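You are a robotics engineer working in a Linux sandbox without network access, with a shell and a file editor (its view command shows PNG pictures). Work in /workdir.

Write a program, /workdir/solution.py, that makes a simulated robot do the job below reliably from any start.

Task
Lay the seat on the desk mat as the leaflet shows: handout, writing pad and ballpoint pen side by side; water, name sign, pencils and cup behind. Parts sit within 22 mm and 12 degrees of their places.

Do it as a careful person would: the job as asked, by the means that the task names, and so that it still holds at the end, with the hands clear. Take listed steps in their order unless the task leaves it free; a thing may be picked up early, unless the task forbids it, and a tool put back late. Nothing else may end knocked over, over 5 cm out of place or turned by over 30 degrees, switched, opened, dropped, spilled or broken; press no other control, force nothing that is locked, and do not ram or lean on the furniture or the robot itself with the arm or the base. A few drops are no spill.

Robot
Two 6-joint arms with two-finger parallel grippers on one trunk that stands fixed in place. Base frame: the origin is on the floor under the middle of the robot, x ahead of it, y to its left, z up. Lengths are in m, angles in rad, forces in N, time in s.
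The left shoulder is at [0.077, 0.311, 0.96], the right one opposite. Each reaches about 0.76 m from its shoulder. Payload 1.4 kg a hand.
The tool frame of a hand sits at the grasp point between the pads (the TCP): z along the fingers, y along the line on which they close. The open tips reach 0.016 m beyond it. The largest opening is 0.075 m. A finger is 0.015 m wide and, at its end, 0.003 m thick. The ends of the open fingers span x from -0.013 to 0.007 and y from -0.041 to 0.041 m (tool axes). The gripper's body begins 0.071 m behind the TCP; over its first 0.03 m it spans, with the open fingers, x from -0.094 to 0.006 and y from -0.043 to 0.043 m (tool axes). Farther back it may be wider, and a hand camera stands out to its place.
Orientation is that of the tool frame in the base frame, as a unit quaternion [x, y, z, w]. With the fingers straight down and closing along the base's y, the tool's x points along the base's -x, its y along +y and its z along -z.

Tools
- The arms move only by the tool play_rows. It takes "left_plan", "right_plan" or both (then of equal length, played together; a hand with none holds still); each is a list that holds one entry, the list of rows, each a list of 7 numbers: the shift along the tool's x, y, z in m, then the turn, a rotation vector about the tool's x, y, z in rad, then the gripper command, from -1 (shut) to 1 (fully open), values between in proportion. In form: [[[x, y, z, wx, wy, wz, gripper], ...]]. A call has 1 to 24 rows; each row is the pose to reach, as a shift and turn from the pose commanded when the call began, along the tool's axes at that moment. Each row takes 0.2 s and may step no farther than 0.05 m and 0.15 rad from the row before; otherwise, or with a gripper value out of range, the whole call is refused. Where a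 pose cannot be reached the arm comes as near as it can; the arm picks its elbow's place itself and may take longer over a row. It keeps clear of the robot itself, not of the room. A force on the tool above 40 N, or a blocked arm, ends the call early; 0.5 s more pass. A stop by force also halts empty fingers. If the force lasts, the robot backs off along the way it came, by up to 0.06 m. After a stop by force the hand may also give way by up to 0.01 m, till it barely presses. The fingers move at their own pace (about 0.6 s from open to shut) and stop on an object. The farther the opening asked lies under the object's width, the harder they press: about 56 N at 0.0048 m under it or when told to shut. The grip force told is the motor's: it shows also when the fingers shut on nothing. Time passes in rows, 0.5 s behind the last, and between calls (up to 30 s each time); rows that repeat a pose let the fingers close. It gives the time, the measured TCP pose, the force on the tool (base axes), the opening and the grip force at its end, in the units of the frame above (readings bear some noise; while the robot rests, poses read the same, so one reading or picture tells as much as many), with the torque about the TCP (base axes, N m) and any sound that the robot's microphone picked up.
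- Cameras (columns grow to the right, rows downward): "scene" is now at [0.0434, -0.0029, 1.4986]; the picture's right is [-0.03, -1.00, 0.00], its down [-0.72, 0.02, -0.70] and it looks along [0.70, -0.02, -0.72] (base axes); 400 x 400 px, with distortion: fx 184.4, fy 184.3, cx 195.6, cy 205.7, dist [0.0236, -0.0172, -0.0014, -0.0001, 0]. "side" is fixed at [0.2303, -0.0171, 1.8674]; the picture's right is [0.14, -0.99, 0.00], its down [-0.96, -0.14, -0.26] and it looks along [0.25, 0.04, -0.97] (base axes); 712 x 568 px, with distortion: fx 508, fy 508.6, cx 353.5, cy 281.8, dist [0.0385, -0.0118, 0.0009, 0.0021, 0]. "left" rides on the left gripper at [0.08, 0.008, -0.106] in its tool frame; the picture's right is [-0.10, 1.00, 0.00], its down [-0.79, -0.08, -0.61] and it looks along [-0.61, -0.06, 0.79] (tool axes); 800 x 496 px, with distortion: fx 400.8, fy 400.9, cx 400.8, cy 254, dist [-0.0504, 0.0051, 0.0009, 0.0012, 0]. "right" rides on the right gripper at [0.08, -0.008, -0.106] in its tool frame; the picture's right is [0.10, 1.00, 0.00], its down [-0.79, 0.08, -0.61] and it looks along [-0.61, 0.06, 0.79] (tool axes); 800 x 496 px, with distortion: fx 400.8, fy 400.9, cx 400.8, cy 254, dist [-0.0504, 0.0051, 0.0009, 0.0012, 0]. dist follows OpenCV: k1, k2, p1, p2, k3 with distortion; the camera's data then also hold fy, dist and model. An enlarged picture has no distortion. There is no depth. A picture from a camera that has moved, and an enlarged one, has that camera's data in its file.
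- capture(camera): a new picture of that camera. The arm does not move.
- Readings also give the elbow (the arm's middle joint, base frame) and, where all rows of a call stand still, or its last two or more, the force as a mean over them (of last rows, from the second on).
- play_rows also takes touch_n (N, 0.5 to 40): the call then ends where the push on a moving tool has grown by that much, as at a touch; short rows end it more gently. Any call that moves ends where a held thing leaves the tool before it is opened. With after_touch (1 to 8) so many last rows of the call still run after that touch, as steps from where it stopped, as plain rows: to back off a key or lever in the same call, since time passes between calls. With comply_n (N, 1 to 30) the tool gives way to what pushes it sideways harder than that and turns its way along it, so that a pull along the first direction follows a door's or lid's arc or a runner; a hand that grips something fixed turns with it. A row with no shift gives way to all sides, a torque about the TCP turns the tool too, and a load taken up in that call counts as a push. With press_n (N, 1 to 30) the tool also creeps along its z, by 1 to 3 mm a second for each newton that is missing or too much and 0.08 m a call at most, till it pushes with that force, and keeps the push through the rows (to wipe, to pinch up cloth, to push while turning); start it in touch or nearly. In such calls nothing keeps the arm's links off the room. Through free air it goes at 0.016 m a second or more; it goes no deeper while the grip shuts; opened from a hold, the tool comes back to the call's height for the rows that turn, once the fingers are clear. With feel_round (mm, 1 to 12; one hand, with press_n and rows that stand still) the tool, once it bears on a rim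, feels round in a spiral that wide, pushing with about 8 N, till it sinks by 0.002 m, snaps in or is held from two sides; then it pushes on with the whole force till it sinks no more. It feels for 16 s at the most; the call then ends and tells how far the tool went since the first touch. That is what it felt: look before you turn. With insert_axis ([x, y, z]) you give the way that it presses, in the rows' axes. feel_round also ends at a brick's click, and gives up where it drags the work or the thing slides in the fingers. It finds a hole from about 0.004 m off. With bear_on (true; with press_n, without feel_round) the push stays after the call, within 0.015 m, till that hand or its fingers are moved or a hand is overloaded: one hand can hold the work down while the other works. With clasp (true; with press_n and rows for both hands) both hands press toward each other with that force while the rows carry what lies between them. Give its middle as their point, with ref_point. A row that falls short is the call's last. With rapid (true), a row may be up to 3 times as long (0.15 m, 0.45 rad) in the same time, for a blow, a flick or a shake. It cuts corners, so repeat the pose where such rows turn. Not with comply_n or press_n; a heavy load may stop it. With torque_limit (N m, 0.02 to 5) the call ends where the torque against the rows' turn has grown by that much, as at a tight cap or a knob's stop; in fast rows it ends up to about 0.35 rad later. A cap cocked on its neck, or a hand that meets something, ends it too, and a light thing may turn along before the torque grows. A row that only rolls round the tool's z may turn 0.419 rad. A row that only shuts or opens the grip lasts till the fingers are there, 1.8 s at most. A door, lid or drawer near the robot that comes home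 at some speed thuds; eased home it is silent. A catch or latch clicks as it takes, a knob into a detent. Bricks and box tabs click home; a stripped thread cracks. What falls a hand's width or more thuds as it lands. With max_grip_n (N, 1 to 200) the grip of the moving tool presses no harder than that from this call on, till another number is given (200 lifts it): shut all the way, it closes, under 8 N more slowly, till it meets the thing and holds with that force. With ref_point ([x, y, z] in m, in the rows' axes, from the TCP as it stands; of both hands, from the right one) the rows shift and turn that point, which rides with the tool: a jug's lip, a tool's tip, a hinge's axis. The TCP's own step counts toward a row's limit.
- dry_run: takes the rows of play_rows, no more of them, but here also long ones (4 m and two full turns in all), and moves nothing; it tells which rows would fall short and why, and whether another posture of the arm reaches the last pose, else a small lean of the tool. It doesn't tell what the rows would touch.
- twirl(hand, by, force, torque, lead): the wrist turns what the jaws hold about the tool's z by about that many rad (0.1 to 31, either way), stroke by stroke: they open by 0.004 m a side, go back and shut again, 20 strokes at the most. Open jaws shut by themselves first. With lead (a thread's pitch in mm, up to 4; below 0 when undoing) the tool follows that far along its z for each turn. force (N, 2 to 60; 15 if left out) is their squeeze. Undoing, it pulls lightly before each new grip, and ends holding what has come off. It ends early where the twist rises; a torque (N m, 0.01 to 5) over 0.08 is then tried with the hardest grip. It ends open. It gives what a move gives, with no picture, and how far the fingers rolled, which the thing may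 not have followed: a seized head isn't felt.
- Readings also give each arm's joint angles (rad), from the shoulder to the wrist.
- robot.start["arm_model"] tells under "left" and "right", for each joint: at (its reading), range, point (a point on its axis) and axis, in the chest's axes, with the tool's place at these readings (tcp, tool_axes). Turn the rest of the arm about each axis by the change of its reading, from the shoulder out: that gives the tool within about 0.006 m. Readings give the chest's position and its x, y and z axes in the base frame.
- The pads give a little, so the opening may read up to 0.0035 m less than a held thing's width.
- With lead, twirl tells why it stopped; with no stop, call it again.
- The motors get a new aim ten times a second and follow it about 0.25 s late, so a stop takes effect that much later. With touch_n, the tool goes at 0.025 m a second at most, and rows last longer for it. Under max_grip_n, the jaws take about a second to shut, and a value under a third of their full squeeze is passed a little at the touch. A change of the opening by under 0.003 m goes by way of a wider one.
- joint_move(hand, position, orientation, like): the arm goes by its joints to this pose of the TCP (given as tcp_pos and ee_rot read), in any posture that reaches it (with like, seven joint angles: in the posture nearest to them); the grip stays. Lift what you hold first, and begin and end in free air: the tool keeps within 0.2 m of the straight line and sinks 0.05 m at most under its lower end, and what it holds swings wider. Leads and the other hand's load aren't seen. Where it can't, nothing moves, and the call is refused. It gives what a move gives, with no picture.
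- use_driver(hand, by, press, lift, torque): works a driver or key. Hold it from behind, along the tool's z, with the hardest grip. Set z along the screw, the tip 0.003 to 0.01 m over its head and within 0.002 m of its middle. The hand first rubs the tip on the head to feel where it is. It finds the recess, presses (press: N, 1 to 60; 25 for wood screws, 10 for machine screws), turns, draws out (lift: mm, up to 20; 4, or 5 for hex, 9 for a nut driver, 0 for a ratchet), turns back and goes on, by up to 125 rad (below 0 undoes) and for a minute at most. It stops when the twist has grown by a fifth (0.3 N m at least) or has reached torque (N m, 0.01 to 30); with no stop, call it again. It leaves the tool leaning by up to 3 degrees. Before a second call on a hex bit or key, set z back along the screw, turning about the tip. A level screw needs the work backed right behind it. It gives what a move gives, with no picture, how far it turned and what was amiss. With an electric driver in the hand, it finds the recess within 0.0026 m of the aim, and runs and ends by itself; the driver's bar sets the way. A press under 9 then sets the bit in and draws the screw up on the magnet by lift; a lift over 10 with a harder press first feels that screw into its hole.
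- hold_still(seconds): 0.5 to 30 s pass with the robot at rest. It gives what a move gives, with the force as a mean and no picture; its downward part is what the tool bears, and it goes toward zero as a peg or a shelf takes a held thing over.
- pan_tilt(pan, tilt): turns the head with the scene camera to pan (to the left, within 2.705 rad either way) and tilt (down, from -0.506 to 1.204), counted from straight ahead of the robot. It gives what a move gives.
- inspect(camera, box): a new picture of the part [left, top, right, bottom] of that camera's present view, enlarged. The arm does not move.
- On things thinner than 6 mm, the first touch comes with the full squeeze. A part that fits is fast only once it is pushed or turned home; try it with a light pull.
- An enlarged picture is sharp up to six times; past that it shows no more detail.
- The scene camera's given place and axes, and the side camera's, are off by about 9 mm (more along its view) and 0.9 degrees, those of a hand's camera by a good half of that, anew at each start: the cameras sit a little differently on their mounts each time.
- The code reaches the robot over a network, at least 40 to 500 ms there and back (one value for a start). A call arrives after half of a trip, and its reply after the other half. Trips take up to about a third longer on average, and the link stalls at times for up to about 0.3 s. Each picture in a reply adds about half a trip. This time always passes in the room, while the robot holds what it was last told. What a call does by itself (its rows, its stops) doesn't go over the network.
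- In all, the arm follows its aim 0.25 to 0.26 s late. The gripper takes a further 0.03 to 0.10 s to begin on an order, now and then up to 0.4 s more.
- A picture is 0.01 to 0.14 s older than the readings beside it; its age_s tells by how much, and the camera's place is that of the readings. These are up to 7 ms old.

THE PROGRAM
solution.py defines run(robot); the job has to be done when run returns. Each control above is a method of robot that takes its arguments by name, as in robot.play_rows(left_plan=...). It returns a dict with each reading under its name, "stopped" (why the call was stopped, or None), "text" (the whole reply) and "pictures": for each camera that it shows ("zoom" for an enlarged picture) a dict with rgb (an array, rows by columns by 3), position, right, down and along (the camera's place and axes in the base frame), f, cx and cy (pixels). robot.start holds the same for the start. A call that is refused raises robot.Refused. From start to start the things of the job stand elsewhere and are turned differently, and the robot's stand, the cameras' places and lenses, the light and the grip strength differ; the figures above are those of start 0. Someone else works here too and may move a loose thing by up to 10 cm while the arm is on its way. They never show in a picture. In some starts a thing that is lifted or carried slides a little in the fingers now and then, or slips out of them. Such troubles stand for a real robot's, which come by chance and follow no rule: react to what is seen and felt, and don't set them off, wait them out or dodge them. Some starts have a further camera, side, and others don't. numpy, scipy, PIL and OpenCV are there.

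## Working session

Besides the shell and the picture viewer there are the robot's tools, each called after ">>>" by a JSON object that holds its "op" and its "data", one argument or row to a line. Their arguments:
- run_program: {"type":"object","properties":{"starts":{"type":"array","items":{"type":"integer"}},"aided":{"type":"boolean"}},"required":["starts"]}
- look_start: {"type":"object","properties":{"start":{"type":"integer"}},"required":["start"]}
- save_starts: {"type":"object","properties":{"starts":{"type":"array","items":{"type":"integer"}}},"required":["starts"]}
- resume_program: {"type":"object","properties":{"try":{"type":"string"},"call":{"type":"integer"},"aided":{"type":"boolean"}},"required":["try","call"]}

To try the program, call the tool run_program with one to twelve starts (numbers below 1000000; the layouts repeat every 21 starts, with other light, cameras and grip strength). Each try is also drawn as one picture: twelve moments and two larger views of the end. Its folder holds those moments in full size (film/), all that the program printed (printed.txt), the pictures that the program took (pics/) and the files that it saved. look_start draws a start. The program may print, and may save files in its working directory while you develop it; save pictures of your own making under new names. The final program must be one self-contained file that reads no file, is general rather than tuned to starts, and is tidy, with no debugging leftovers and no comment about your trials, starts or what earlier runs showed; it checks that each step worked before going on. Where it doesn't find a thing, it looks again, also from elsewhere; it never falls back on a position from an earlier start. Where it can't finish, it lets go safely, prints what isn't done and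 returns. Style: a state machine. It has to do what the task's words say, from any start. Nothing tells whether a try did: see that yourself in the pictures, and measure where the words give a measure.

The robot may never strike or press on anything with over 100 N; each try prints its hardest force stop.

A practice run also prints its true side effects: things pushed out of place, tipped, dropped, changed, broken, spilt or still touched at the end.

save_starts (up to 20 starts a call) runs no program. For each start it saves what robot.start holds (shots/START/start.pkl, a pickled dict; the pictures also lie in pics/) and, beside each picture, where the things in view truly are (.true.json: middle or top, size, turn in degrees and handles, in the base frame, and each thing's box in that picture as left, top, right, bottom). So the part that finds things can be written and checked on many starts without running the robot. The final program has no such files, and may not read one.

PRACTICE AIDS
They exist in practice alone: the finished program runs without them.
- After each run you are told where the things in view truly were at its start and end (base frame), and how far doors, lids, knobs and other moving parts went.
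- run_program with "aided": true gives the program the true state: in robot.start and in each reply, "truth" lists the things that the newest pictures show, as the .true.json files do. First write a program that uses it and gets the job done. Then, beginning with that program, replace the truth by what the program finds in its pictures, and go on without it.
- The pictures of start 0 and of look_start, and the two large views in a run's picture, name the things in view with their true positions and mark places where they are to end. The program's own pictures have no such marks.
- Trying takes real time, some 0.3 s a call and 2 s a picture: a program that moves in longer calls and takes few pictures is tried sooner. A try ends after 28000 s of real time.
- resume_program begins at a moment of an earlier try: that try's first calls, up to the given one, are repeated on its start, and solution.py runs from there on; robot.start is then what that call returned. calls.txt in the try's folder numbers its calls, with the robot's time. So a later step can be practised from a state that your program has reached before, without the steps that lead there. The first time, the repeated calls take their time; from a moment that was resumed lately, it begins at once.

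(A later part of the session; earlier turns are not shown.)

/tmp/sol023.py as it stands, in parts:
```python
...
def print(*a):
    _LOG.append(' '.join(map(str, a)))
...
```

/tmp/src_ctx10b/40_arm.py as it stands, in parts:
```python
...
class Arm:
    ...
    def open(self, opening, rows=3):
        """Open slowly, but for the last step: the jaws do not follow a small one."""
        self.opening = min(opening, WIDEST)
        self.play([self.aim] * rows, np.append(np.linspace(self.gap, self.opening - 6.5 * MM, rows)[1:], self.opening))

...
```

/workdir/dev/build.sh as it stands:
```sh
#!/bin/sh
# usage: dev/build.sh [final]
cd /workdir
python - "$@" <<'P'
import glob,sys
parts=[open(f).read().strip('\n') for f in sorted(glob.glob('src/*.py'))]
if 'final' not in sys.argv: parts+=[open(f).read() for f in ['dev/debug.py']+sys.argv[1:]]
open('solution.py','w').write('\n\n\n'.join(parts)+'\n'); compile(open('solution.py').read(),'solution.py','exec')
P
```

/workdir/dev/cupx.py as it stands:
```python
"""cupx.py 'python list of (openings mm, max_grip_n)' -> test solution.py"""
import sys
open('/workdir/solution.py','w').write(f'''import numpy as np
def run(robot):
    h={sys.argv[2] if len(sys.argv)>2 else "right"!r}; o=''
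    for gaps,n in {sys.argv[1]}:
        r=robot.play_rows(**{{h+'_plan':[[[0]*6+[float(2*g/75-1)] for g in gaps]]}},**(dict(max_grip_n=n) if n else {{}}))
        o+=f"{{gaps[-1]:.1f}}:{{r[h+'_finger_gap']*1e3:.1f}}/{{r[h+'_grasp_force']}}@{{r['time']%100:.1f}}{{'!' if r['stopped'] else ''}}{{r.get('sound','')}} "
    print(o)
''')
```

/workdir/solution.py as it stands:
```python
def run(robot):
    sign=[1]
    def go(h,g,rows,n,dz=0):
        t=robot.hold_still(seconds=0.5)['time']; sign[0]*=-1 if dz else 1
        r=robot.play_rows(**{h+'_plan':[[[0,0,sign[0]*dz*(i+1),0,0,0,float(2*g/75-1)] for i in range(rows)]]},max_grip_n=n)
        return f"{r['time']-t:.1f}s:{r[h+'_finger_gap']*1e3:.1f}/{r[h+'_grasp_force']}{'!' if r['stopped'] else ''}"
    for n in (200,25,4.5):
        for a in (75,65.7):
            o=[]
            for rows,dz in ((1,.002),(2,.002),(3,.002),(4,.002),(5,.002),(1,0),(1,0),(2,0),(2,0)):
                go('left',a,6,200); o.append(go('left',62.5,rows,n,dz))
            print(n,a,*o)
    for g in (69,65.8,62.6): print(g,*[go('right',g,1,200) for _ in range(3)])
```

>>> {"op": "resume_program", "data": {
  "try": "036_start256",
  "call": 481
}}

```text
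start 256: the program ran to its end; ended at 1057 s after 234 calls; force stops 0; side effects: seat cup is still touched; picture: runs/042_start256/film.png
truly, at the start (base frame, m): handout booklet middle [0.34, -0.328, 0.832], turned 87.0 degrees; blank writing pad middle [0.337, -0.375, 0.832], turned 96.0 degrees; ballpoint pen middle [0.491, 0.269, 0.77], turned 91.0 degrees; sign foot middle [0.457, 0.325, 0.761], turned -11.0 degrees; name plate middle [0.335, -0.42, 0.798], turned -3.0 degrees; sealed water bottle middle [0.506, -0.324, 0.818], turned -15.0 degrees; pencil block middle [0.341, -0.579, 0.767], turned 25.0 degrees; pencil middle [0.24, -0.475, 0.831], turned -93.0 degrees; pencil middle [0.276, -0.477, 0.831], turned -93.0 degrees; cup holder middle [0.55, -0.009, 0.771], turned 97.0 degrees; guest cup middle [0.328, 0.233, 0.793], turned 171.0 degrees; serving board middle [0.412, 0.227, 0.758], turned -89.0 degrees; paper sorter middle [0.336, -0.41, 0.771], turned -93.0 degrees
truly, at the end (base frame, m): handout booklet middle [0.366, 0.037, 0.755], turned -90.0 degrees; blank writing pad middle [0.364, -0.136, 0.756], turned -90.0 degrees; ballpoint pen middle [0.364, -0.248, 0.76], turned 90.0 degrees; sign foot middle [0.527, -0.017, 0.764], turned -90.0 degrees; name plate middle [0.527, -0.016, 0.801], turned 90.0 degrees; sealed water bottle middle [0.52, 0.098, 0.82], turned 31.0 degrees; pencil block middle [0.523, -0.144, 0.77], turned -90.0 degrees; pencil middle [0.523, -0.157, 0.832], turned -89.0 degrees; pencil middle [0.523, -0.13, 0.832], turned -119.0 degrees; cup holder middle [0.522, -0.239, 0.771], turned -91.0 degrees; guest cup middle [0.33, 0.235, 0.796], turned 169.0 degrees; serving board middle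 [0.412, 0.227, 0.758], turned -89.0 degrees; desk mat middle [0.405, -0.075, 0.751], turned -90.0 degrees
200 75 0.8s:62.5/0.0 1.1s:62.7/0.1 1.2s:62.5/0.1 1.4s:62.6/0.1 1.6s:62.6/0.0 1.1s:62.9/0.1 1.1s:62.9/0.1 1.4s:62.7/0.1 1.0s:62.6/0.0
200 65.7 1.3s:62.8/0.0 1.0s:63.0/0.1 1.3s:62.9/0.0 1.4s:62.6/0.0 1.6s:62.7/0.1 1.4s:63.2/0.1 1.3s:62.5/0.0 1.0s:62.7/0.0 1.0s:62.7/0.1
25 75 1.4s:62.4/0.0 1.1s:62.7/0.0 1.2s:62.4/0.0 1.4s:62.6/0.0 2.1s:62.5/0.1 1.5s:62.2/0.2 1.3s:63.2/0.1 1.4s:63.1/0.0 1.4s:62.7/0.1
25 65.7 1.4s:62.7/0.0 1.1s:63.1/0.1 1.2s:62.7/0.0 1.4s:62.9/0.1 1.6s:63.3/0.0 1.3s:62.7/0.2 1.4s:62.9/0.2 1.0s:62.9/0.0 1.0s:63.1/0.0
4.5 75 0.8s:65.1/0.1 1.1s:61.7/0.0 1.2s:62.0/0.0 1.4s:62.9/0.0 1.6s:61.8/0.2 1.3s:62.5/0.1 1.4s:62.1/0.0 1.6s:61.6/0.2 1.6s:61.8/0.2
4.5 65.7 1.4s:61.7/0.1 1.1s:61.5/0.1 1.2s:62.1/0.0 1.4s:61.9/0.0 1.6s:62.7/0.1 1.4s:62.1/0.0 1.3s:61.8/0.1 1.5s:61.9/0.1 1.0s:62.2/0.0
69 1.0s:69.1/0.0 0.8s:69.1/0.0 0.8s:69.1/0.0
65.8 1.5s:65.3/0.2! 0.8s:65.5/0.5 0.8s:65.5/0.9
62.6 0.9s:62.7/1.8 0.8s:62.7/2.0! 0.8s:62.7/2.2
```

```bash
cd /workdir; python dev/cupx.py "([([62.5]*2,200)]*3+[([59.4]*2,200)]*3+[([75]*3,200)])*4"
```

```text
(no output)
```

>>> {"op": "resume_program", "data": {
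  "try": "036_start256",
  "call": 481
}}

```text
start 256: the program ran to its end; ended at 779 s after 28 calls; force stops 0; side effects: seat cup broken; picture: runs/043_start256/film.png
truly, at the start (base frame, m): handout booklet middle [0.34, -0.328, 0.832], turned 87.0 degrees; blank writing pad middle [0.337, -0.375, 0.832], turned 96.0 degrees; ballpoint pen middle [0.491, 0.269, 0.77], turned 91.0 degrees; sign foot middle [0.457, 0.325, 0.761], turned -11.0 degrees; name plate middle [0.335, -0.42, 0.798], turned -3.0 degrees; sealed water bottle middle [0.506, -0.324, 0.818], turned -15.0 degrees; pencil block middle [0.341, -0.579, 0.767], turned 25.0 degrees; pencil middle [0.24, -0.475, 0.831], turned -93.0 degrees; pencil middle [0.276, -0.477, 0.831], turned -93.0 degrees; cup holder middle [0.55, -0.009, 0.771], turned 97.0 degrees; guest cup middle [0.328, 0.233, 0.793], turned 171.0 degrees; serving board middle [0.412, 0.227, 0.758], turned -89.0 degrees; paper sorter middle [0.336, -0.41, 0.771], turned -93.0 degrees
truly, at the end (base frame, m): handout booklet middle [0.366, 0.037, 0.755], turned -90.0 degrees; blank writing pad middle [0.364, -0.136, 0.756], turned -90.0 degrees; ballpoint pen middle [0.364, -0.248, 0.76], turned 90.0 degrees; sign foot middle [0.527, -0.017, 0.764], turned -90.0 degrees; name plate middle [0.527, -0.016, 0.801], turned 90.0 degrees; sealed water bottle middle [0.52, 0.098, 0.82], turned 31.0 degrees; pencil block middle [0.523, -0.144, 0.77], turned -90.0 degrees; pencil middle [0.523, -0.157, 0.832], turned -89.0 degrees; pencil middle [0.523, -0.13, 0.832], turned -119.0 degrees; cup holder middle [0.522, -0.239, 0.771], turned -91.0 degrees; guest cup middle [0.328, 0.232, 0.793], turned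 168.0 degrees; serving board middle [0.412, 0.227, 0.758], turned -89.0 degrees; desk mat middle [0.405, -0.075, 0.751], turned -90.0 degrees
62.5:60.3/6.4@47.3 62.5:62.5/1.1@48.9 62.5:62.5/1.5@49.9 59.4:62.9/0.0@51.0! 59.4:59.7/0.0@52.1! 59.4:59.3/1.6@53.1 75.0:74.9/0.1@54.6 62.5:62.2/0.4@55.8 62.5:62.2/0.6@56.8 62.5:62.2/0.7@57.8 59.4:59.4/1.1@59.2! 59.4:59.4/1.3@60.2 59.4:59.4/1.1@61.2 75.0:74.8/0.0@62.7 62.5:62.2/0.6@63.9 62.5:62.2/0.7@64.9 62.5:62.2/0.5@65.9 59.4:59.3/0.9@67.3! 59.4:59.3/0.5@68.3 59.4:59.3/1.5@69.3 75.0:75.0/0.1@70.7 62.5:62.1/0.3@72.0 62.5:62.1/0.8@73.0 62.5:62.1/0.4@74.0 59.4:59.4/1.0@75.4! 59.4:59.4/1.2@76.4 59.4:59.4/1.3@77.4 75.0:75.2/0.1@78.8
```

```bash
cd /workdir; cat > dev/cupx.py <<'P'
"""cupx.py 'list of (openings mm, max_grip_n, dz)' cycles [hand] -> test solution.py"""
import sys
open('/workdir/solution.py','w').write(f'''import numpy as np
def run(robot):
  h={sys.argv[3] if len(sys.argv)>3 else "right"!r}; s=1
  for c in range({sys.argv[2]}):
    o=''
    for gaps,n,dz in {sys.argv[1]}:
        if dz: s=-s
        r=robot.play_rows(**{{h+'_plan':[[[0,0,s*dz*(i+1)/len(gaps),0,0,0,float(2*g/75-1)] for i,g in enumerate(gaps)]]}},max_grip_n=n)
        o+=f"{{r[h+'_finger_gap']*1e3:.1f}}/{{r[h+'_grasp_force']}}{{'!' if r['stopped'] else ''}} "
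    print(o,r[h+'_tcp_pos'][2])
    for k in range(2): robot.play_rows(**{{h+'_plan':[[[0]*6+[1]]*2]}})
''')
P
python dev/cupx.py "[([g],200,0) for g in (69,65.8,65.8,62.6,62.6,62.6)]" 12
```

```text
(no output)
```

>>> {"op": "resume_program", "data": {
  "try": "036_start256",
  "call": 481
}}

```text
start 256: the program ran to its end; ended at 850 s after 96 calls; force stops 0; side effects: none; picture: runs/044_start256/film.png
truly, at the start (base frame, m): handout booklet middle [0.34, -0.328, 0.832], turned 87.0 degrees; blank writing pad middle [0.337, -0.375, 0.832], turned 96.0 degrees; ballpoint pen middle [0.491, 0.269, 0.77], turned 91.0 degrees; sign foot middle [0.457, 0.325, 0.761], turned -11.0 degrees; name plate middle [0.335, -0.42, 0.798], turned -3.0 degrees; sealed water bottle middle [0.506, -0.324, 0.818], turned -15.0 degrees; pencil block middle [0.341, -0.579, 0.767], turned 25.0 degrees; pencil middle [0.24, -0.475, 0.831], turned -93.0 degrees; pencil middle [0.276, -0.477, 0.831], turned -93.0 degrees; cup holder middle [0.55, -0.009, 0.771], turned 97.0 degrees; guest cup middle [0.328, 0.233, 0.793], turned 171.0 degrees; serving board middle [0.412, 0.227, 0.758], turned -89.0 degrees; paper sorter middle [0.336, -0.41, 0.771], turned -93.0 degrees
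truly, at the end (base frame, m): handout booklet middle [0.366, 0.037, 0.755], turned -90.0 degrees; blank writing pad middle [0.364, -0.136, 0.756], turned -90.0 degrees; ballpoint pen middle [0.364, -0.248, 0.76], turned 90.0 degrees; sign foot middle [0.527, -0.017, 0.764], turned -90.0 degrees; name plate middle [0.527, -0.016, 0.801], turned 90.0 degrees; sealed water bottle middle [0.52, 0.098, 0.82], turned 31.0 degrees; pencil block middle [0.523, -0.144, 0.77], turned -90.0 degrees; pencil middle [0.523, -0.157, 0.832], turned -89.0 degrees; pencil middle [0.523, -0.13, 0.832], turned -119.0 degrees; cup holder middle [0.522, -0.239, 0.771], turned -91.0 degrees; guest cup middle [0.329, 0.234, 0.793], turned 164.0 degrees; serving board middle [0.412, 0.227, 0.758], turned -89.0 degrees; desk mat middle [0.405, -0.075, 0.751], turned -90.0 degrees
68.9/0.1 66.1/0.7 66.1/1.0 62.4/2.0! 62.4/1.8 62.4/1.8  0.8425
69.1/0.0 66.0/0.6 66.0/0.4 62.5/2.3! 62.5/2.3 62.5/2.2  0.8426
69.0/0.0 65.6/0.0 65.5/0.8 66.2/0.0! 60.6/3.5 62.5/1.7  0.8429
68.8/0.1 65.8/0.7! 65.8/0.7 66.0/0.2! 61.5/2.2! 62.9/2.0  0.8432
68.9/0.0 66.1/1.0 66.1/0.5 62.2/1.6! 62.2/1.7 62.2/2.2  0.8441
69.2/0.0 65.9/0.0! 66.0/1.1 62.6/1.5! 62.6/1.5 62.6/2.0  0.8442
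69.0/0.0 66.3/1.2 66.4/0.7 62.5/1.0! 62.5/1.6 62.5/2.0  0.8445
68.6/0.1 65.6/0.4! 65.9/0.6 65.8/0.0! 62.9/1.8! 62.9/2.0  0.8461
68.7/0.0 66.3/0.8 66.3/0.3 62.1/1.9! 62.1/1.7 62.1/1.6  0.8464
68.8/0.1 66.0/0.0 64.0/3.8 60.1/2.9 62.7/1.8 62.7/1.8  0.8451
69.1/0.1 66.2/0.0 65.3/0.7 62.7/2.1! 62.7/1.8 62.7/1.8  0.8459
68.6/0.0 66.1/0.1! 66.1/0.0 62.7/2.6! 62.4/1.8 62.4/1.5  0.8462
```

```bash
cd /workdir; cat > solution.py <<'P'
import numpy as np
from scipy.spatial.transform import Rotation as R
def run(robot):
  h='right'; r=robot.start; M=R.from_quat(r['right_ee_rot']).as_matrix(); p0=np.array(r['right_tcp_pos']); q0=r['right_ee_rot']
  f=lambda r:f"{r[h+'_finger_gap']*1e3:.1f}/{r[h+'_grasp_force']}{'!' if r['stopped'] else ''} "
  def go(d,n,g,w=0): return robot.play_rows(right_plan=[[[*map(float,M.T@d*(i+1)/n),*map(float,M[2]*w*(i+1)/n),2*g/75-1] for i in range(n)]],max_grip_n=200)
  for c in range(10):
    o=''; gap=75
    for g in (69,65.8,62.6):
        for k in range(6):
            r=go([0,0,0],2,g); before,gap=gap,r[h+'_finger_gap']*1e3
            if g<69: o+=f(r)
            if not r['stopped'] and abs(gap-before)<1 and (g>63 or r[h+'_grasp_force']>.5): break
    o+='| '
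    for d,n,w in (([0,0,.05],6,0),([0,-.06,.06],4,.4),([0,.06,-.06],4,-.4),([0,0,-.0505],8,0)):
        r=go(d,n,62.6,w); o+=f(r)
        if r['stopped']: print(o); return
    print(o)
    for k in range(2): go([0,0,0],2,75)
    robot.joint_move(hand=h,position=p0.tolist(),orientation=q0)
P
```

```text
(no output)
```

>>> {"op": "resume_program", "data": {
  "try": "036_start256",
  "call": 481
}}

```text
start 256: the program ran to its end; ended at 944 s after 161 calls; force stops 0; side effects: none; picture: runs/045_start256/film.png
truly, at the start (base frame, m): handout booklet middle [0.34, -0.328, 0.832], turned 87.0 degrees; blank writing pad middle [0.337, -0.375, 0.832], turned 96.0 degrees; ballpoint pen middle [0.491, 0.269, 0.77], turned 91.0 degrees; sign foot middle [0.457, 0.325, 0.761], turned -11.0 degrees; name plate middle [0.335, -0.42, 0.798], turned -3.0 degrees; sealed water bottle middle [0.506, -0.324, 0.818], turned -15.0 degrees; pencil block middle [0.341, -0.579, 0.767], turned 25.0 degrees; pencil middle [0.24, -0.475, 0.831], turned -93.0 degrees; pencil middle [0.276, -0.477, 0.831], turned -93.0 degrees; cup holder middle [0.55, -0.009, 0.771], turned 97.0 degrees; guest cup middle [0.328, 0.233, 0.793], turned 171.0 degrees; serving board middle [0.412, 0.227, 0.758], turned -89.0 degrees; paper sorter middle [0.336, -0.41, 0.771], turned -93.0 degrees
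truly, at the end (base frame, m): handout booklet middle [0.366, 0.037, 0.755], turned -90.0 degrees; blank writing pad middle [0.364, -0.136, 0.756], turned -90.0 degrees; ballpoint pen middle [0.364, -0.248, 0.76], turned 90.0 degrees; sign foot middle [0.527, -0.017, 0.764], turned -90.0 degrees; name plate middle [0.527, -0.016, 0.801], turned 90.0 degrees; sealed water bottle middle [0.52, 0.098, 0.82], turned 31.0 degrees; pencil block middle [0.523, -0.144, 0.77], turned -90.0 degrees; pencil middle [0.523, -0.157, 0.832], turned -89.0 degrees; pencil middle [0.523, -0.13, 0.832], turned -119.0 degrees; cup holder middle [0.522, -0.239, 0.771], turned -91.0 degrees; guest cup middle [0.405, 0.227, 0.793], turned 143.0 degrees; serving board middle [0.412, 0.227, 0.758], turned -89.0 degrees; desk mat middle [0.405, -0.075, 0.751], turned -90.0 degrees
66.0/1.1 66.0/0.6 62.5/1.8! 62.5/1.6 | 62.5/1.9 62.5/1.7 62.5/1.8 62.5/2.0 
68.6/0.0 62.8/0.9 62.8/1.2 | 62.8/1.2 62.8/1.4 62.8/1.0 62.8/1.2 
65.8/0.1 65.8/0.0 62.7/0.0 62.7/0.0 62.7/0.0 62.7/0.1 62.7/0.1 62.7/0.1 | 62.7/0.1 62.7/0.1 62.7/0.0 62.7/0.1 
65.9/0.0 65.9/0.0 62.8/0.0 62.8/0.0 62.8/0.0 62.8/0.0 62.8/0.1 62.8/0.0 | 62.8/0.1 62.8/0.0 62.8/0.1 62.8/0.0 
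65.9/0.0 65.9/0.0 63.0/0.0 63.0/0.0 63.0/0.0 63.0/0.2 63.0/0.2 63.0/0.1 | 63.0/0.1 63.0/0.2 63.0/0.0 63.0/0.1 
65.9/0.1 65.9/0.0 62.6/0.0 62.6/0.0 62.6/0.0 62.6/0.0 62.6/0.0 62.6/0.0 | 62.6/0.1 62.6/0.1 62.6/0.1 62.6/0.1 
65.7/0.0 65.7/0.0 62.8/0.0 62.8/0.0 62.8/0.1 62.8/0.0 62.8/0.0 62.8/0.2 | 62.8/0.1 62.8/0.1 62.8/0.1 62.8/0.0 
65.6/0.0 65.6/0.0 62.7/0.1 62.7/0.0 62.7/0.1 62.7/0.0 62.7/0.0 62.7/0.0 | 62.7/0.1 62.7/0.0 62.7/0.1 62.7/0.1 
65.9/0.1 65.9/0.1 62.8/0.0 62.8/0.0 62.8/0.0 62.8/0.0 62.8/0.0 62.8/0.1 | 62.8/0.1 62.8/0.0 62.8/0.1 62.8/0.0 
66.1/0.0 66.1/0.0 62.9/0.0 62.9/0.1 62.9/0.1 62.9/0.0 62.9/0.1 62.9/0.0 | 62.9/0.1 62.9/0.1 62.9/0.0 62.9/0.0
```

```bash
cd /workdir && sh dev/build.sh final && diff solution.py /tmp/final_036.py && echo same; grep -n "least_gap\|squeeze\|PINCHING\|def shut\|is_holding\|round_axis" src/*.py
```

```text
same
src/40_arm.py:16:PINCHING = 0.5          # a grip force that free jaws do not read
src/40_arm.py:103:        self.squeeze = reply[f"{self.name}_grasp_force"]
src/40_arm.py:121:    def is_holding(self):
src/40_arm.py:122:        return self.gap > 0.9 * MM and self.squeeze > PINCHING
src/40_arm.py:219:    def shut(self, force, opening=0.0):
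src/40_arm.py:225:            if abs(self.gap - before) < MM and self.squeeze > PINCHING:
src/60_things.py:22:def round_axis(z, tilt, short=7):
src/60_things.py:70:    squeeze: float = 25.0
src/60_things.py:71:    least_gap: float = 0.0          # how far the jaws may shut on it
src/60_things.py:138:        return Thing(name, shape, at(-40, y), stock=(slot,), grips=(grips(edge, 26, (1, 8)),), squeeze=35.0,
src/60_things.py:149:                             26, (7, 13)),), squeeze=15.0)
src/60_things.py:153:    plate = Thing("name plate", PLATE, spins=HALF_TURNS, attitudes=(FLAT,), squeeze=35.0,
src/60_things.py:158:    bottle = Thing("bottle", BOTTLE, at(120, 177), spins=ANY_TURN, attitudes=(UPRIGHT, LYING), squeeze=30.0,
src/60_things.py:160:                          grips([(round_axis(z, tilt, 0), 0.3 + (z < 50) + (tilt < 50))
src/60_things.py:169:    shaft = grips([(round_axis(z, tilt), abs(z - 80) / 60 + abs(tilt - 55) / 60)
src/60_things.py:173:                     yaws=fine, squeeze=40.0) for name in ("first pencil", "second pencil")]
src/60_things.py:175:    holder = Thing("cup holder", HOLDER, at(117, -150, yaw=-90), squeeze=15.0,
src/60_things.py:179:                spins=ANY_TURN, squeeze=4.5, least_gap=59.5 * MM, attitudes=(UPRIGHT, turn("y", 82 * DEG)),
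src/60_things.py:182:                             + [(round_axis(56, tilt), 2) for tilt in all_round], 75, (55, 71)),))
src/70_planner.py:59:        return self.grips.width[0] < self.arm.gap < self.grips.width[1] and self.arm.is_holding
src/70_planner.py:266:    def shut_in(self, move, loose):
src/80_job.py:273:            arm.shut(thing.squeeze, thing.least_gap)
src/80_job.py:290:        if not arm.is_holding:
src/80_job.py:377:        self.held = [move for move in self.held if move.arm.is_holding]
```

```bash
cd /workdir && cat src/40_arm.py
```

```text
# ---------------------------------------------------------------- the arms

class Setback(Exception):
    """A step did not work; the job goes on with a fresh look."""


SHOULDER, UPPER_ARM, FOREARM, WRIST, HAND, ELBOW_BEND = 0.02, 0.264, 0.2522, 0.0739, (0.044, 0, 0.1664), 0.2401
FULL_STRETCH = 0.9965 * (UPPER_ARM + FOREARM)
JOINT_LOW = np.array([-2.0, -1.2, ELBOW_BEND + 0.27, -1.536, 0.035, -2.059])
JOINT_HIGH = np.array([1.7, 2.059, 2.85, 1.536, 3.107, 2.059])
JOINT_LEVERS = np.array([0.5, 0.45, 0.4, 0.3, 0.3, 0.3])
REST = np.array([-1.25, -0.1, 1.75, 1.2, np.pi / 2, 0])
WORK_POSTURE = np.array([0, 0.7, 1.4, 0.5, np.pi / 2, 0])
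WIDEST = 75 * MM
BEARING = 3.5 * MM      # a lag that only contact explains
PINCHING = 0.5          # a grip force that free jaws do not read
ROW_SHIFT, ROW_TURN, ROWS_PER_CALL = 0.045, 0.135, 24


def link_poses(side, q):
    """Shoulder, elbow, wrist and tool in the frame of the arm's foot."""
    q = np.moveaxis(q, -1, 0)
    shoulder = turn("z", -side * q[0]) @ pose((SHOULDER, 0, 0)) @ turn("y", q[1])
    elbow = shoulder @ pose(UPPER_ARM * UP) @ turn("y", q[2] - ELBOW_BEND)
    wrist = elbow @ pose(FOREARM * UP) @ turn("y", q[3] + ELBOW_BEND)
    tool = wrist @ pose(WRIST * UP) @ turn("x", side * (np.pi / 2 - q[4])) @ turn("z", -side * q[5]) @ pose(HAND)
    return shoulder, elbow, wrist, tool


def joint_angles(side, tool):
    """The inverse of link_poses, elbow up. A pose out of reach is fallen short of, level, with the elbow below its range."""
    centre = carry(tool, -np.array(HAND))
    heading = np.arctan2(centre[..., 1], centre[..., 0])
    R = turn("z", -heading) @ tool
    pitch = np.arctan2(R[..., 0, 2], R[..., 2, 2]) % (2 * np.pi)
    out = norm(centre[..., :2]) - SHOULDER - WRIST * np.sin(pitch)
    up = centre[..., 2] - WRIST * np.cos(pitch)
    out = np.minimum(out, np.sqrt(np.maximum(FULL_STRETCH ** 2 - up ** 2, 0)))
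    elbow = np.arccos(np.clip((out ** 2 + up ** 2 - UPPER_ARM ** 2 - FOREARM ** 2) / (2 * UPPER_ARM * FOREARM), -1, 1))
    lean = np.arctan2(out, up) - np.arctan2(FOREARM * np.sin(elbow), UPPER_ARM + FOREARM * np.cos(elbow))
    return np.stack([-side * heading, lean, elbow + ELBOW_BEND, pitch - lean - elbow - ELBOW_BEND,
                     np.pi / 2 + side * np.arcsin(np.clip(R[..., 1, 2], -1, 1)),
                     -side * np.arctan2(R[..., 1, 0], R[..., 1, 1])], -1)


def weight_levers(side, q):
    """How far the hand sinks for each joint's turn, which is what makes that joint sag."""
    height = carry(link_poses(side, q[..., None, :] + 1e-4 * np.eye(7, 6))[3], (-0.044, 0, -0.1))[..., 2]
    return (height[..., 6:] - height[..., :6]) / 1e-4


def joint_room(q):
    return np.minimum(q - JOINT_LOW, JOINT_HIGH - q).min(-1)


def fingers(gap, *sections):
    """Both fingers between sections (z, x of the slanted edge, thickness at the straight edge)."""
    corners = np.array([corner for z, x, thick in sections
                        for corner in ((6.5, 0, z), (6.5, thick, z), (x, 0, z), (x, 2.7, z))]) * MM
    return [Solid((corners + [0, gap / 2, 0]) * [1, side, 1], "black") for side in (-1, 1)]


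FINGER_SECTIONS = [(16, -4.8, 2.7), (-8, -24.4, 7), (-38, -65, 22), (-54, -94, 24)]
FINGERTIPS = np.array([(6.5, 0, 16), (-4.8, 0, 16)]) * MM
HAND_BODY = [box((-94, 6), (-43, 43), (-75, -54)), box((-74, -14), (-30, 30), (-195, -75)),
             box((-14, 70), (-12, 12), (-114, -98)), box((65, 95), (-20, 20), (-122, -92))]
FINGER_BALLS = np.array([(4.5, 1.4, 14, 2.3), (-3, 1.4, 14, 2.3), (3, 2, 6, 3.5), (-9, 2, 6, 3.5), (2, 3, -5, 5),
                         (-17, 2, -5, 5), (0, 5, -18, 8), (-31, 3, -19, 7), (-3, 9, -33, 12), (-25, 6, -33, 10),
                         (-50, 4, -35, 9), (-5, 11, -48, 14), (-35, 8, -48, 12), (-78, 0, -49, 10)]) * MM
PALM_BALLS = np.array([(x, y, -66, 15) for x in (-82, -57, -31, -6) for y in (-31, 0, 31)]
                      + [(-44, 0, z, 33) for z in (-100, -133, -166)]
                      + [(x, 0, -106, 12) for x in (5, 30, 55)] + [(80, y, -107, 19) for y in (-8, 8)]) * MM
WRIST_BALLS = np.array([(0, -18, 0, 42), (0, 18, 0, 42), (-15, 0, 40, 42), (-52, 0, 74, 36), (10, 0, 74, 36)]) * MM
LINK_BALLS = np.array([(0, 0, z, 48) for z in (60, 125, 190, 255)]) * MM


def hand_balls(gap):
    """Rows of x, y, z and radius that fill the hand, in the tool frame."""
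    return np.vstack([(FINGER_BALLS + [0, gap / 2, 0, 0]) * [1, side, 1, 1] for side in (-1, 1)] + [PALM_BALLS])


def hand_solids(gap):
    return [solid for k in range(3) for solid in fingers(gap, *FINGER_SECTIONS[k:k + 2])] + HAND_BODY


class Arm:
    """One arm. Joint angles are those it reads (q) or was last sent to (aim); poses are true ones in the world."""

    def __init__(self, robot, name):
        self.robot, self.name = robot, name
        self.side = 1 if name == "left" else -1
        self.foot_on_robot = self.foot = pose((0.06, 0.3 * self.side, 0.96))
        self.offset, self.sag = np.zeros(6), np.zeros(6)
        self.opening = WIDEST
        self.read(robot.start)
        self.aim = self.q
        self.mount = inv(self.tool) @ stated_camera(robot.start["pictures"][name])
        self.table_colour = TABLE_GREY

    def read(self, reply):
        self.q = np.delete(reply[f"{self.name}_joint angles"], 2)
        self.gap = reply[f"{self.name}_finger_gap"]
        self.squeeze = reply[f"{self.name}_grasp_force"]

    def misreading(self, q):
        return self.offset + self.sag * weight_levers(self.side, q)

    def tool_at(self, q):
        return self.foot @ link_poses(self.side, q + self.misreading(q))[3]

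    @property
    def tool(self):
        return self.tool_at(self.q)

    @property
    def lag(self):
        """How far the tool stays above its aim. The arm is soft, so this tells when it bears on something."""
        return self.tool[2, 3] - self.tool_at(self.aim)[2, 3]

    @property
    def is_holding(self):
        return self.gap > 0.9 * MM and self.squeeze > PINCHING

    def solve_roughly(self, tools):
        return joint_angles(self.side, inv(self.foot) @ tools) - self.misreading(WORK_POSTURE)

    def solve(self, tools):
        return joint_angles(self.side, inv(self.foot) @ tools) - self.misreading(self.solve_roughly(tools))

    def balls(self, q, in_hand):
        """Centres and radii of balls that fill the arm at these joint angles, with those given in the tool frame."""
        groups = (LINK_BALLS[1:], LINK_BALLS[:-1], WRIST_BALLS, in_hand)
        frames = link_poses(self.side, q + self.misreading(WORK_POSTURE))
        centres = [carry(self.foot @ frame, group[:, :3]) for frame, group in zip(frames, groups)]
        return np.concatenate(centres, -2), np.concatenate([group[:, 3] for group in groups])

    def solids(self):
        """The hand, then the wrist and the two links, as they stand."""
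        shoulder, elbow, wrist, tool = (self.foot @ T for T in link_poses(self.side, self.q + self.misreading(self.q)))
        link = box((-40, 40), (-40, 40), (-35, 290))
        return ([solid.at(tool, MM) for solid in hand_solids(self.gap)]
                + [box((-80, 35), (-45, 45), (-35, 105)).at(wrist), link.at(elbow), link.at(shoulder)])

    def call(self, control, **arguments):
        try:
            reply = getattr(self.robot, control)(**arguments)
        except self.robot.Refused as refusal:
            raise Setback(f"a move of the {self.name} arm was refused: {refusal}") from refusal
        self.read(reply)
        if reply["stopped"]:
            self.aim = self.q
            raise Setback(f"the {self.name} arm was stopped: {reply['stopped']}")

    def rest(self):
        self.call("hold_still", seconds=0.5)

    def anchor(self):
        """Give the robot the aim outright, since rows only tell it how the aim changes."""
        tool = self.foot_on_robot @ link_poses(self.side, self.aim)[3]
        self.call("joint_move", hand=self.name, position=tool[:3, 3].tolist(), like=np.insert(self.aim, 2, 0).tolist(),
                  orientation=Rotation.from_matrix(tool[:3, :3]).as_quat().tolist())

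    def settle(self):
        """Anchor the arm if its tool, in free air and with no heavy load, has drifted from the aim."""
        shift, angle = apart(self.tool, self.tool_at(self.aim))
        if shift > 2.5 * MM or angle > 1.5 * DEG:
            with suppress(Setback):
                self.anchor()

    def play(self, path, openings=None, **options):
        """Run through joint angles, one row each."""
        tools = link_poses(self.side, np.vstack([self.aim, path]))[3]
        jaws = np.clip(2 * (self.opening if openings is None else openings) / WIDEST - 1, -1, 1)
        rows = np.insert(to_twist(inv(tools[0]) @ tools[1:]), 6, jaws, axis=1)
        self.call("play_rows", **{f"{self.name}_plan": [rows.tolist()]}, **options)
        self.aim = path[-1]

    def follow(self, waypoints, pace=1.0):
        """Move through joint angles at this share of the top speed, easing in and out of each call."""
        corners = np.vstack([self.aim, waypoints])
        fine = np.vstack([np.linspace(a, b, 40, endpoint=False) for a, b in zip(corners, corners[1:])] + [corners[-1]])
        tools = link_poses(self.side, fine)[3]
        shift, angle = apart(tools[:-1], tools[1:])
        rows = np.max([shift / ROW_SHIFT, angle / ROW_TURN, np.abs(np.diff(fine, axis=0)).max(1) / 0.2], 0) / pace
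        calls = int(rows.sum() / (ROWS_PER_CALL - 2)) + 1
        count = int(rows.sum() / calls) + 3
        speed = np.tile(np.minimum(1, np.minimum(np.arange(count) + 1, count - np.arange(count)) / 3), calls)
        marks = np.cumsum(speed) / speed.sum() * rows.sum()
        for path in np.split(np.stack([np.interp(marks, np.r_[0, np.cumsum(rows)], joint) for joint in fine.T], 1), calls):
            self.play(path)

    def move(self, *tools, pace=0.4, slack=12 * MM):
        """Move the tool in straight lines through the poses, which it may fall short of by the slack."""
        corners = [self.tool_at(self.aim), *tools]
        way = np.vstack([between(a, b, np.arange(1, 7) / 6) for a, b in zip(corners, corners[1:])])
        path = np.clip(self.solve(way), JOINT_LOW - [0, 0, 0.11, 0, 0, 0], JOINT_HIGH)
        if np.abs(np.diff(np.vstack([self.aim, path]), axis=0)).max() > 0.7 or apart(self.tool_at(path), way)[0].max() > slack:
            raise Setback(f"the {self.name} arm cannot go straight there")
        self.follow(path, pace)

    def reaches(self, *tools):
        """Move gently through the poses, and tell whether the tool got to the last without meeting anything."""
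        self.move(*tools, pace=0.17)
        return apart(self.tool, self.tool_at(self.aim))[0] < 1.7 * BEARING

    def feel_floor(self, tool):
        """Let the tool down till it bears on something, and return how high over this pose that is."""
        for height in np.arange(5, -11, -3) * MM:
            self.move(raised(tool, height), pace=0.15)
            if self.lag > BEARING:
                break
        return height + self.lag

    def open(self, opening, rows=3):
        """Open slowly, but for the last step: the jaws do not follow a small one."""
        self.opening = min(opening, WIDEST)
        self.play([self.aim] * rows, np.append(np.linspace(self.gap, self.opening - 6.5 * MM, rows)[1:], self.opening))

    def shut(self, force, opening=0.0):
        self.opening = opening
        for _ in range(6):
            before = self.gap
            with suppress(Setback):     # a soft thing that yields may be told as one that leaves the fingers
                self.play([self.aim] * 2, max_grip_n=force)
            if abs(self.gap - before) < MM and self.squeeze > PINCHING:
                break
```

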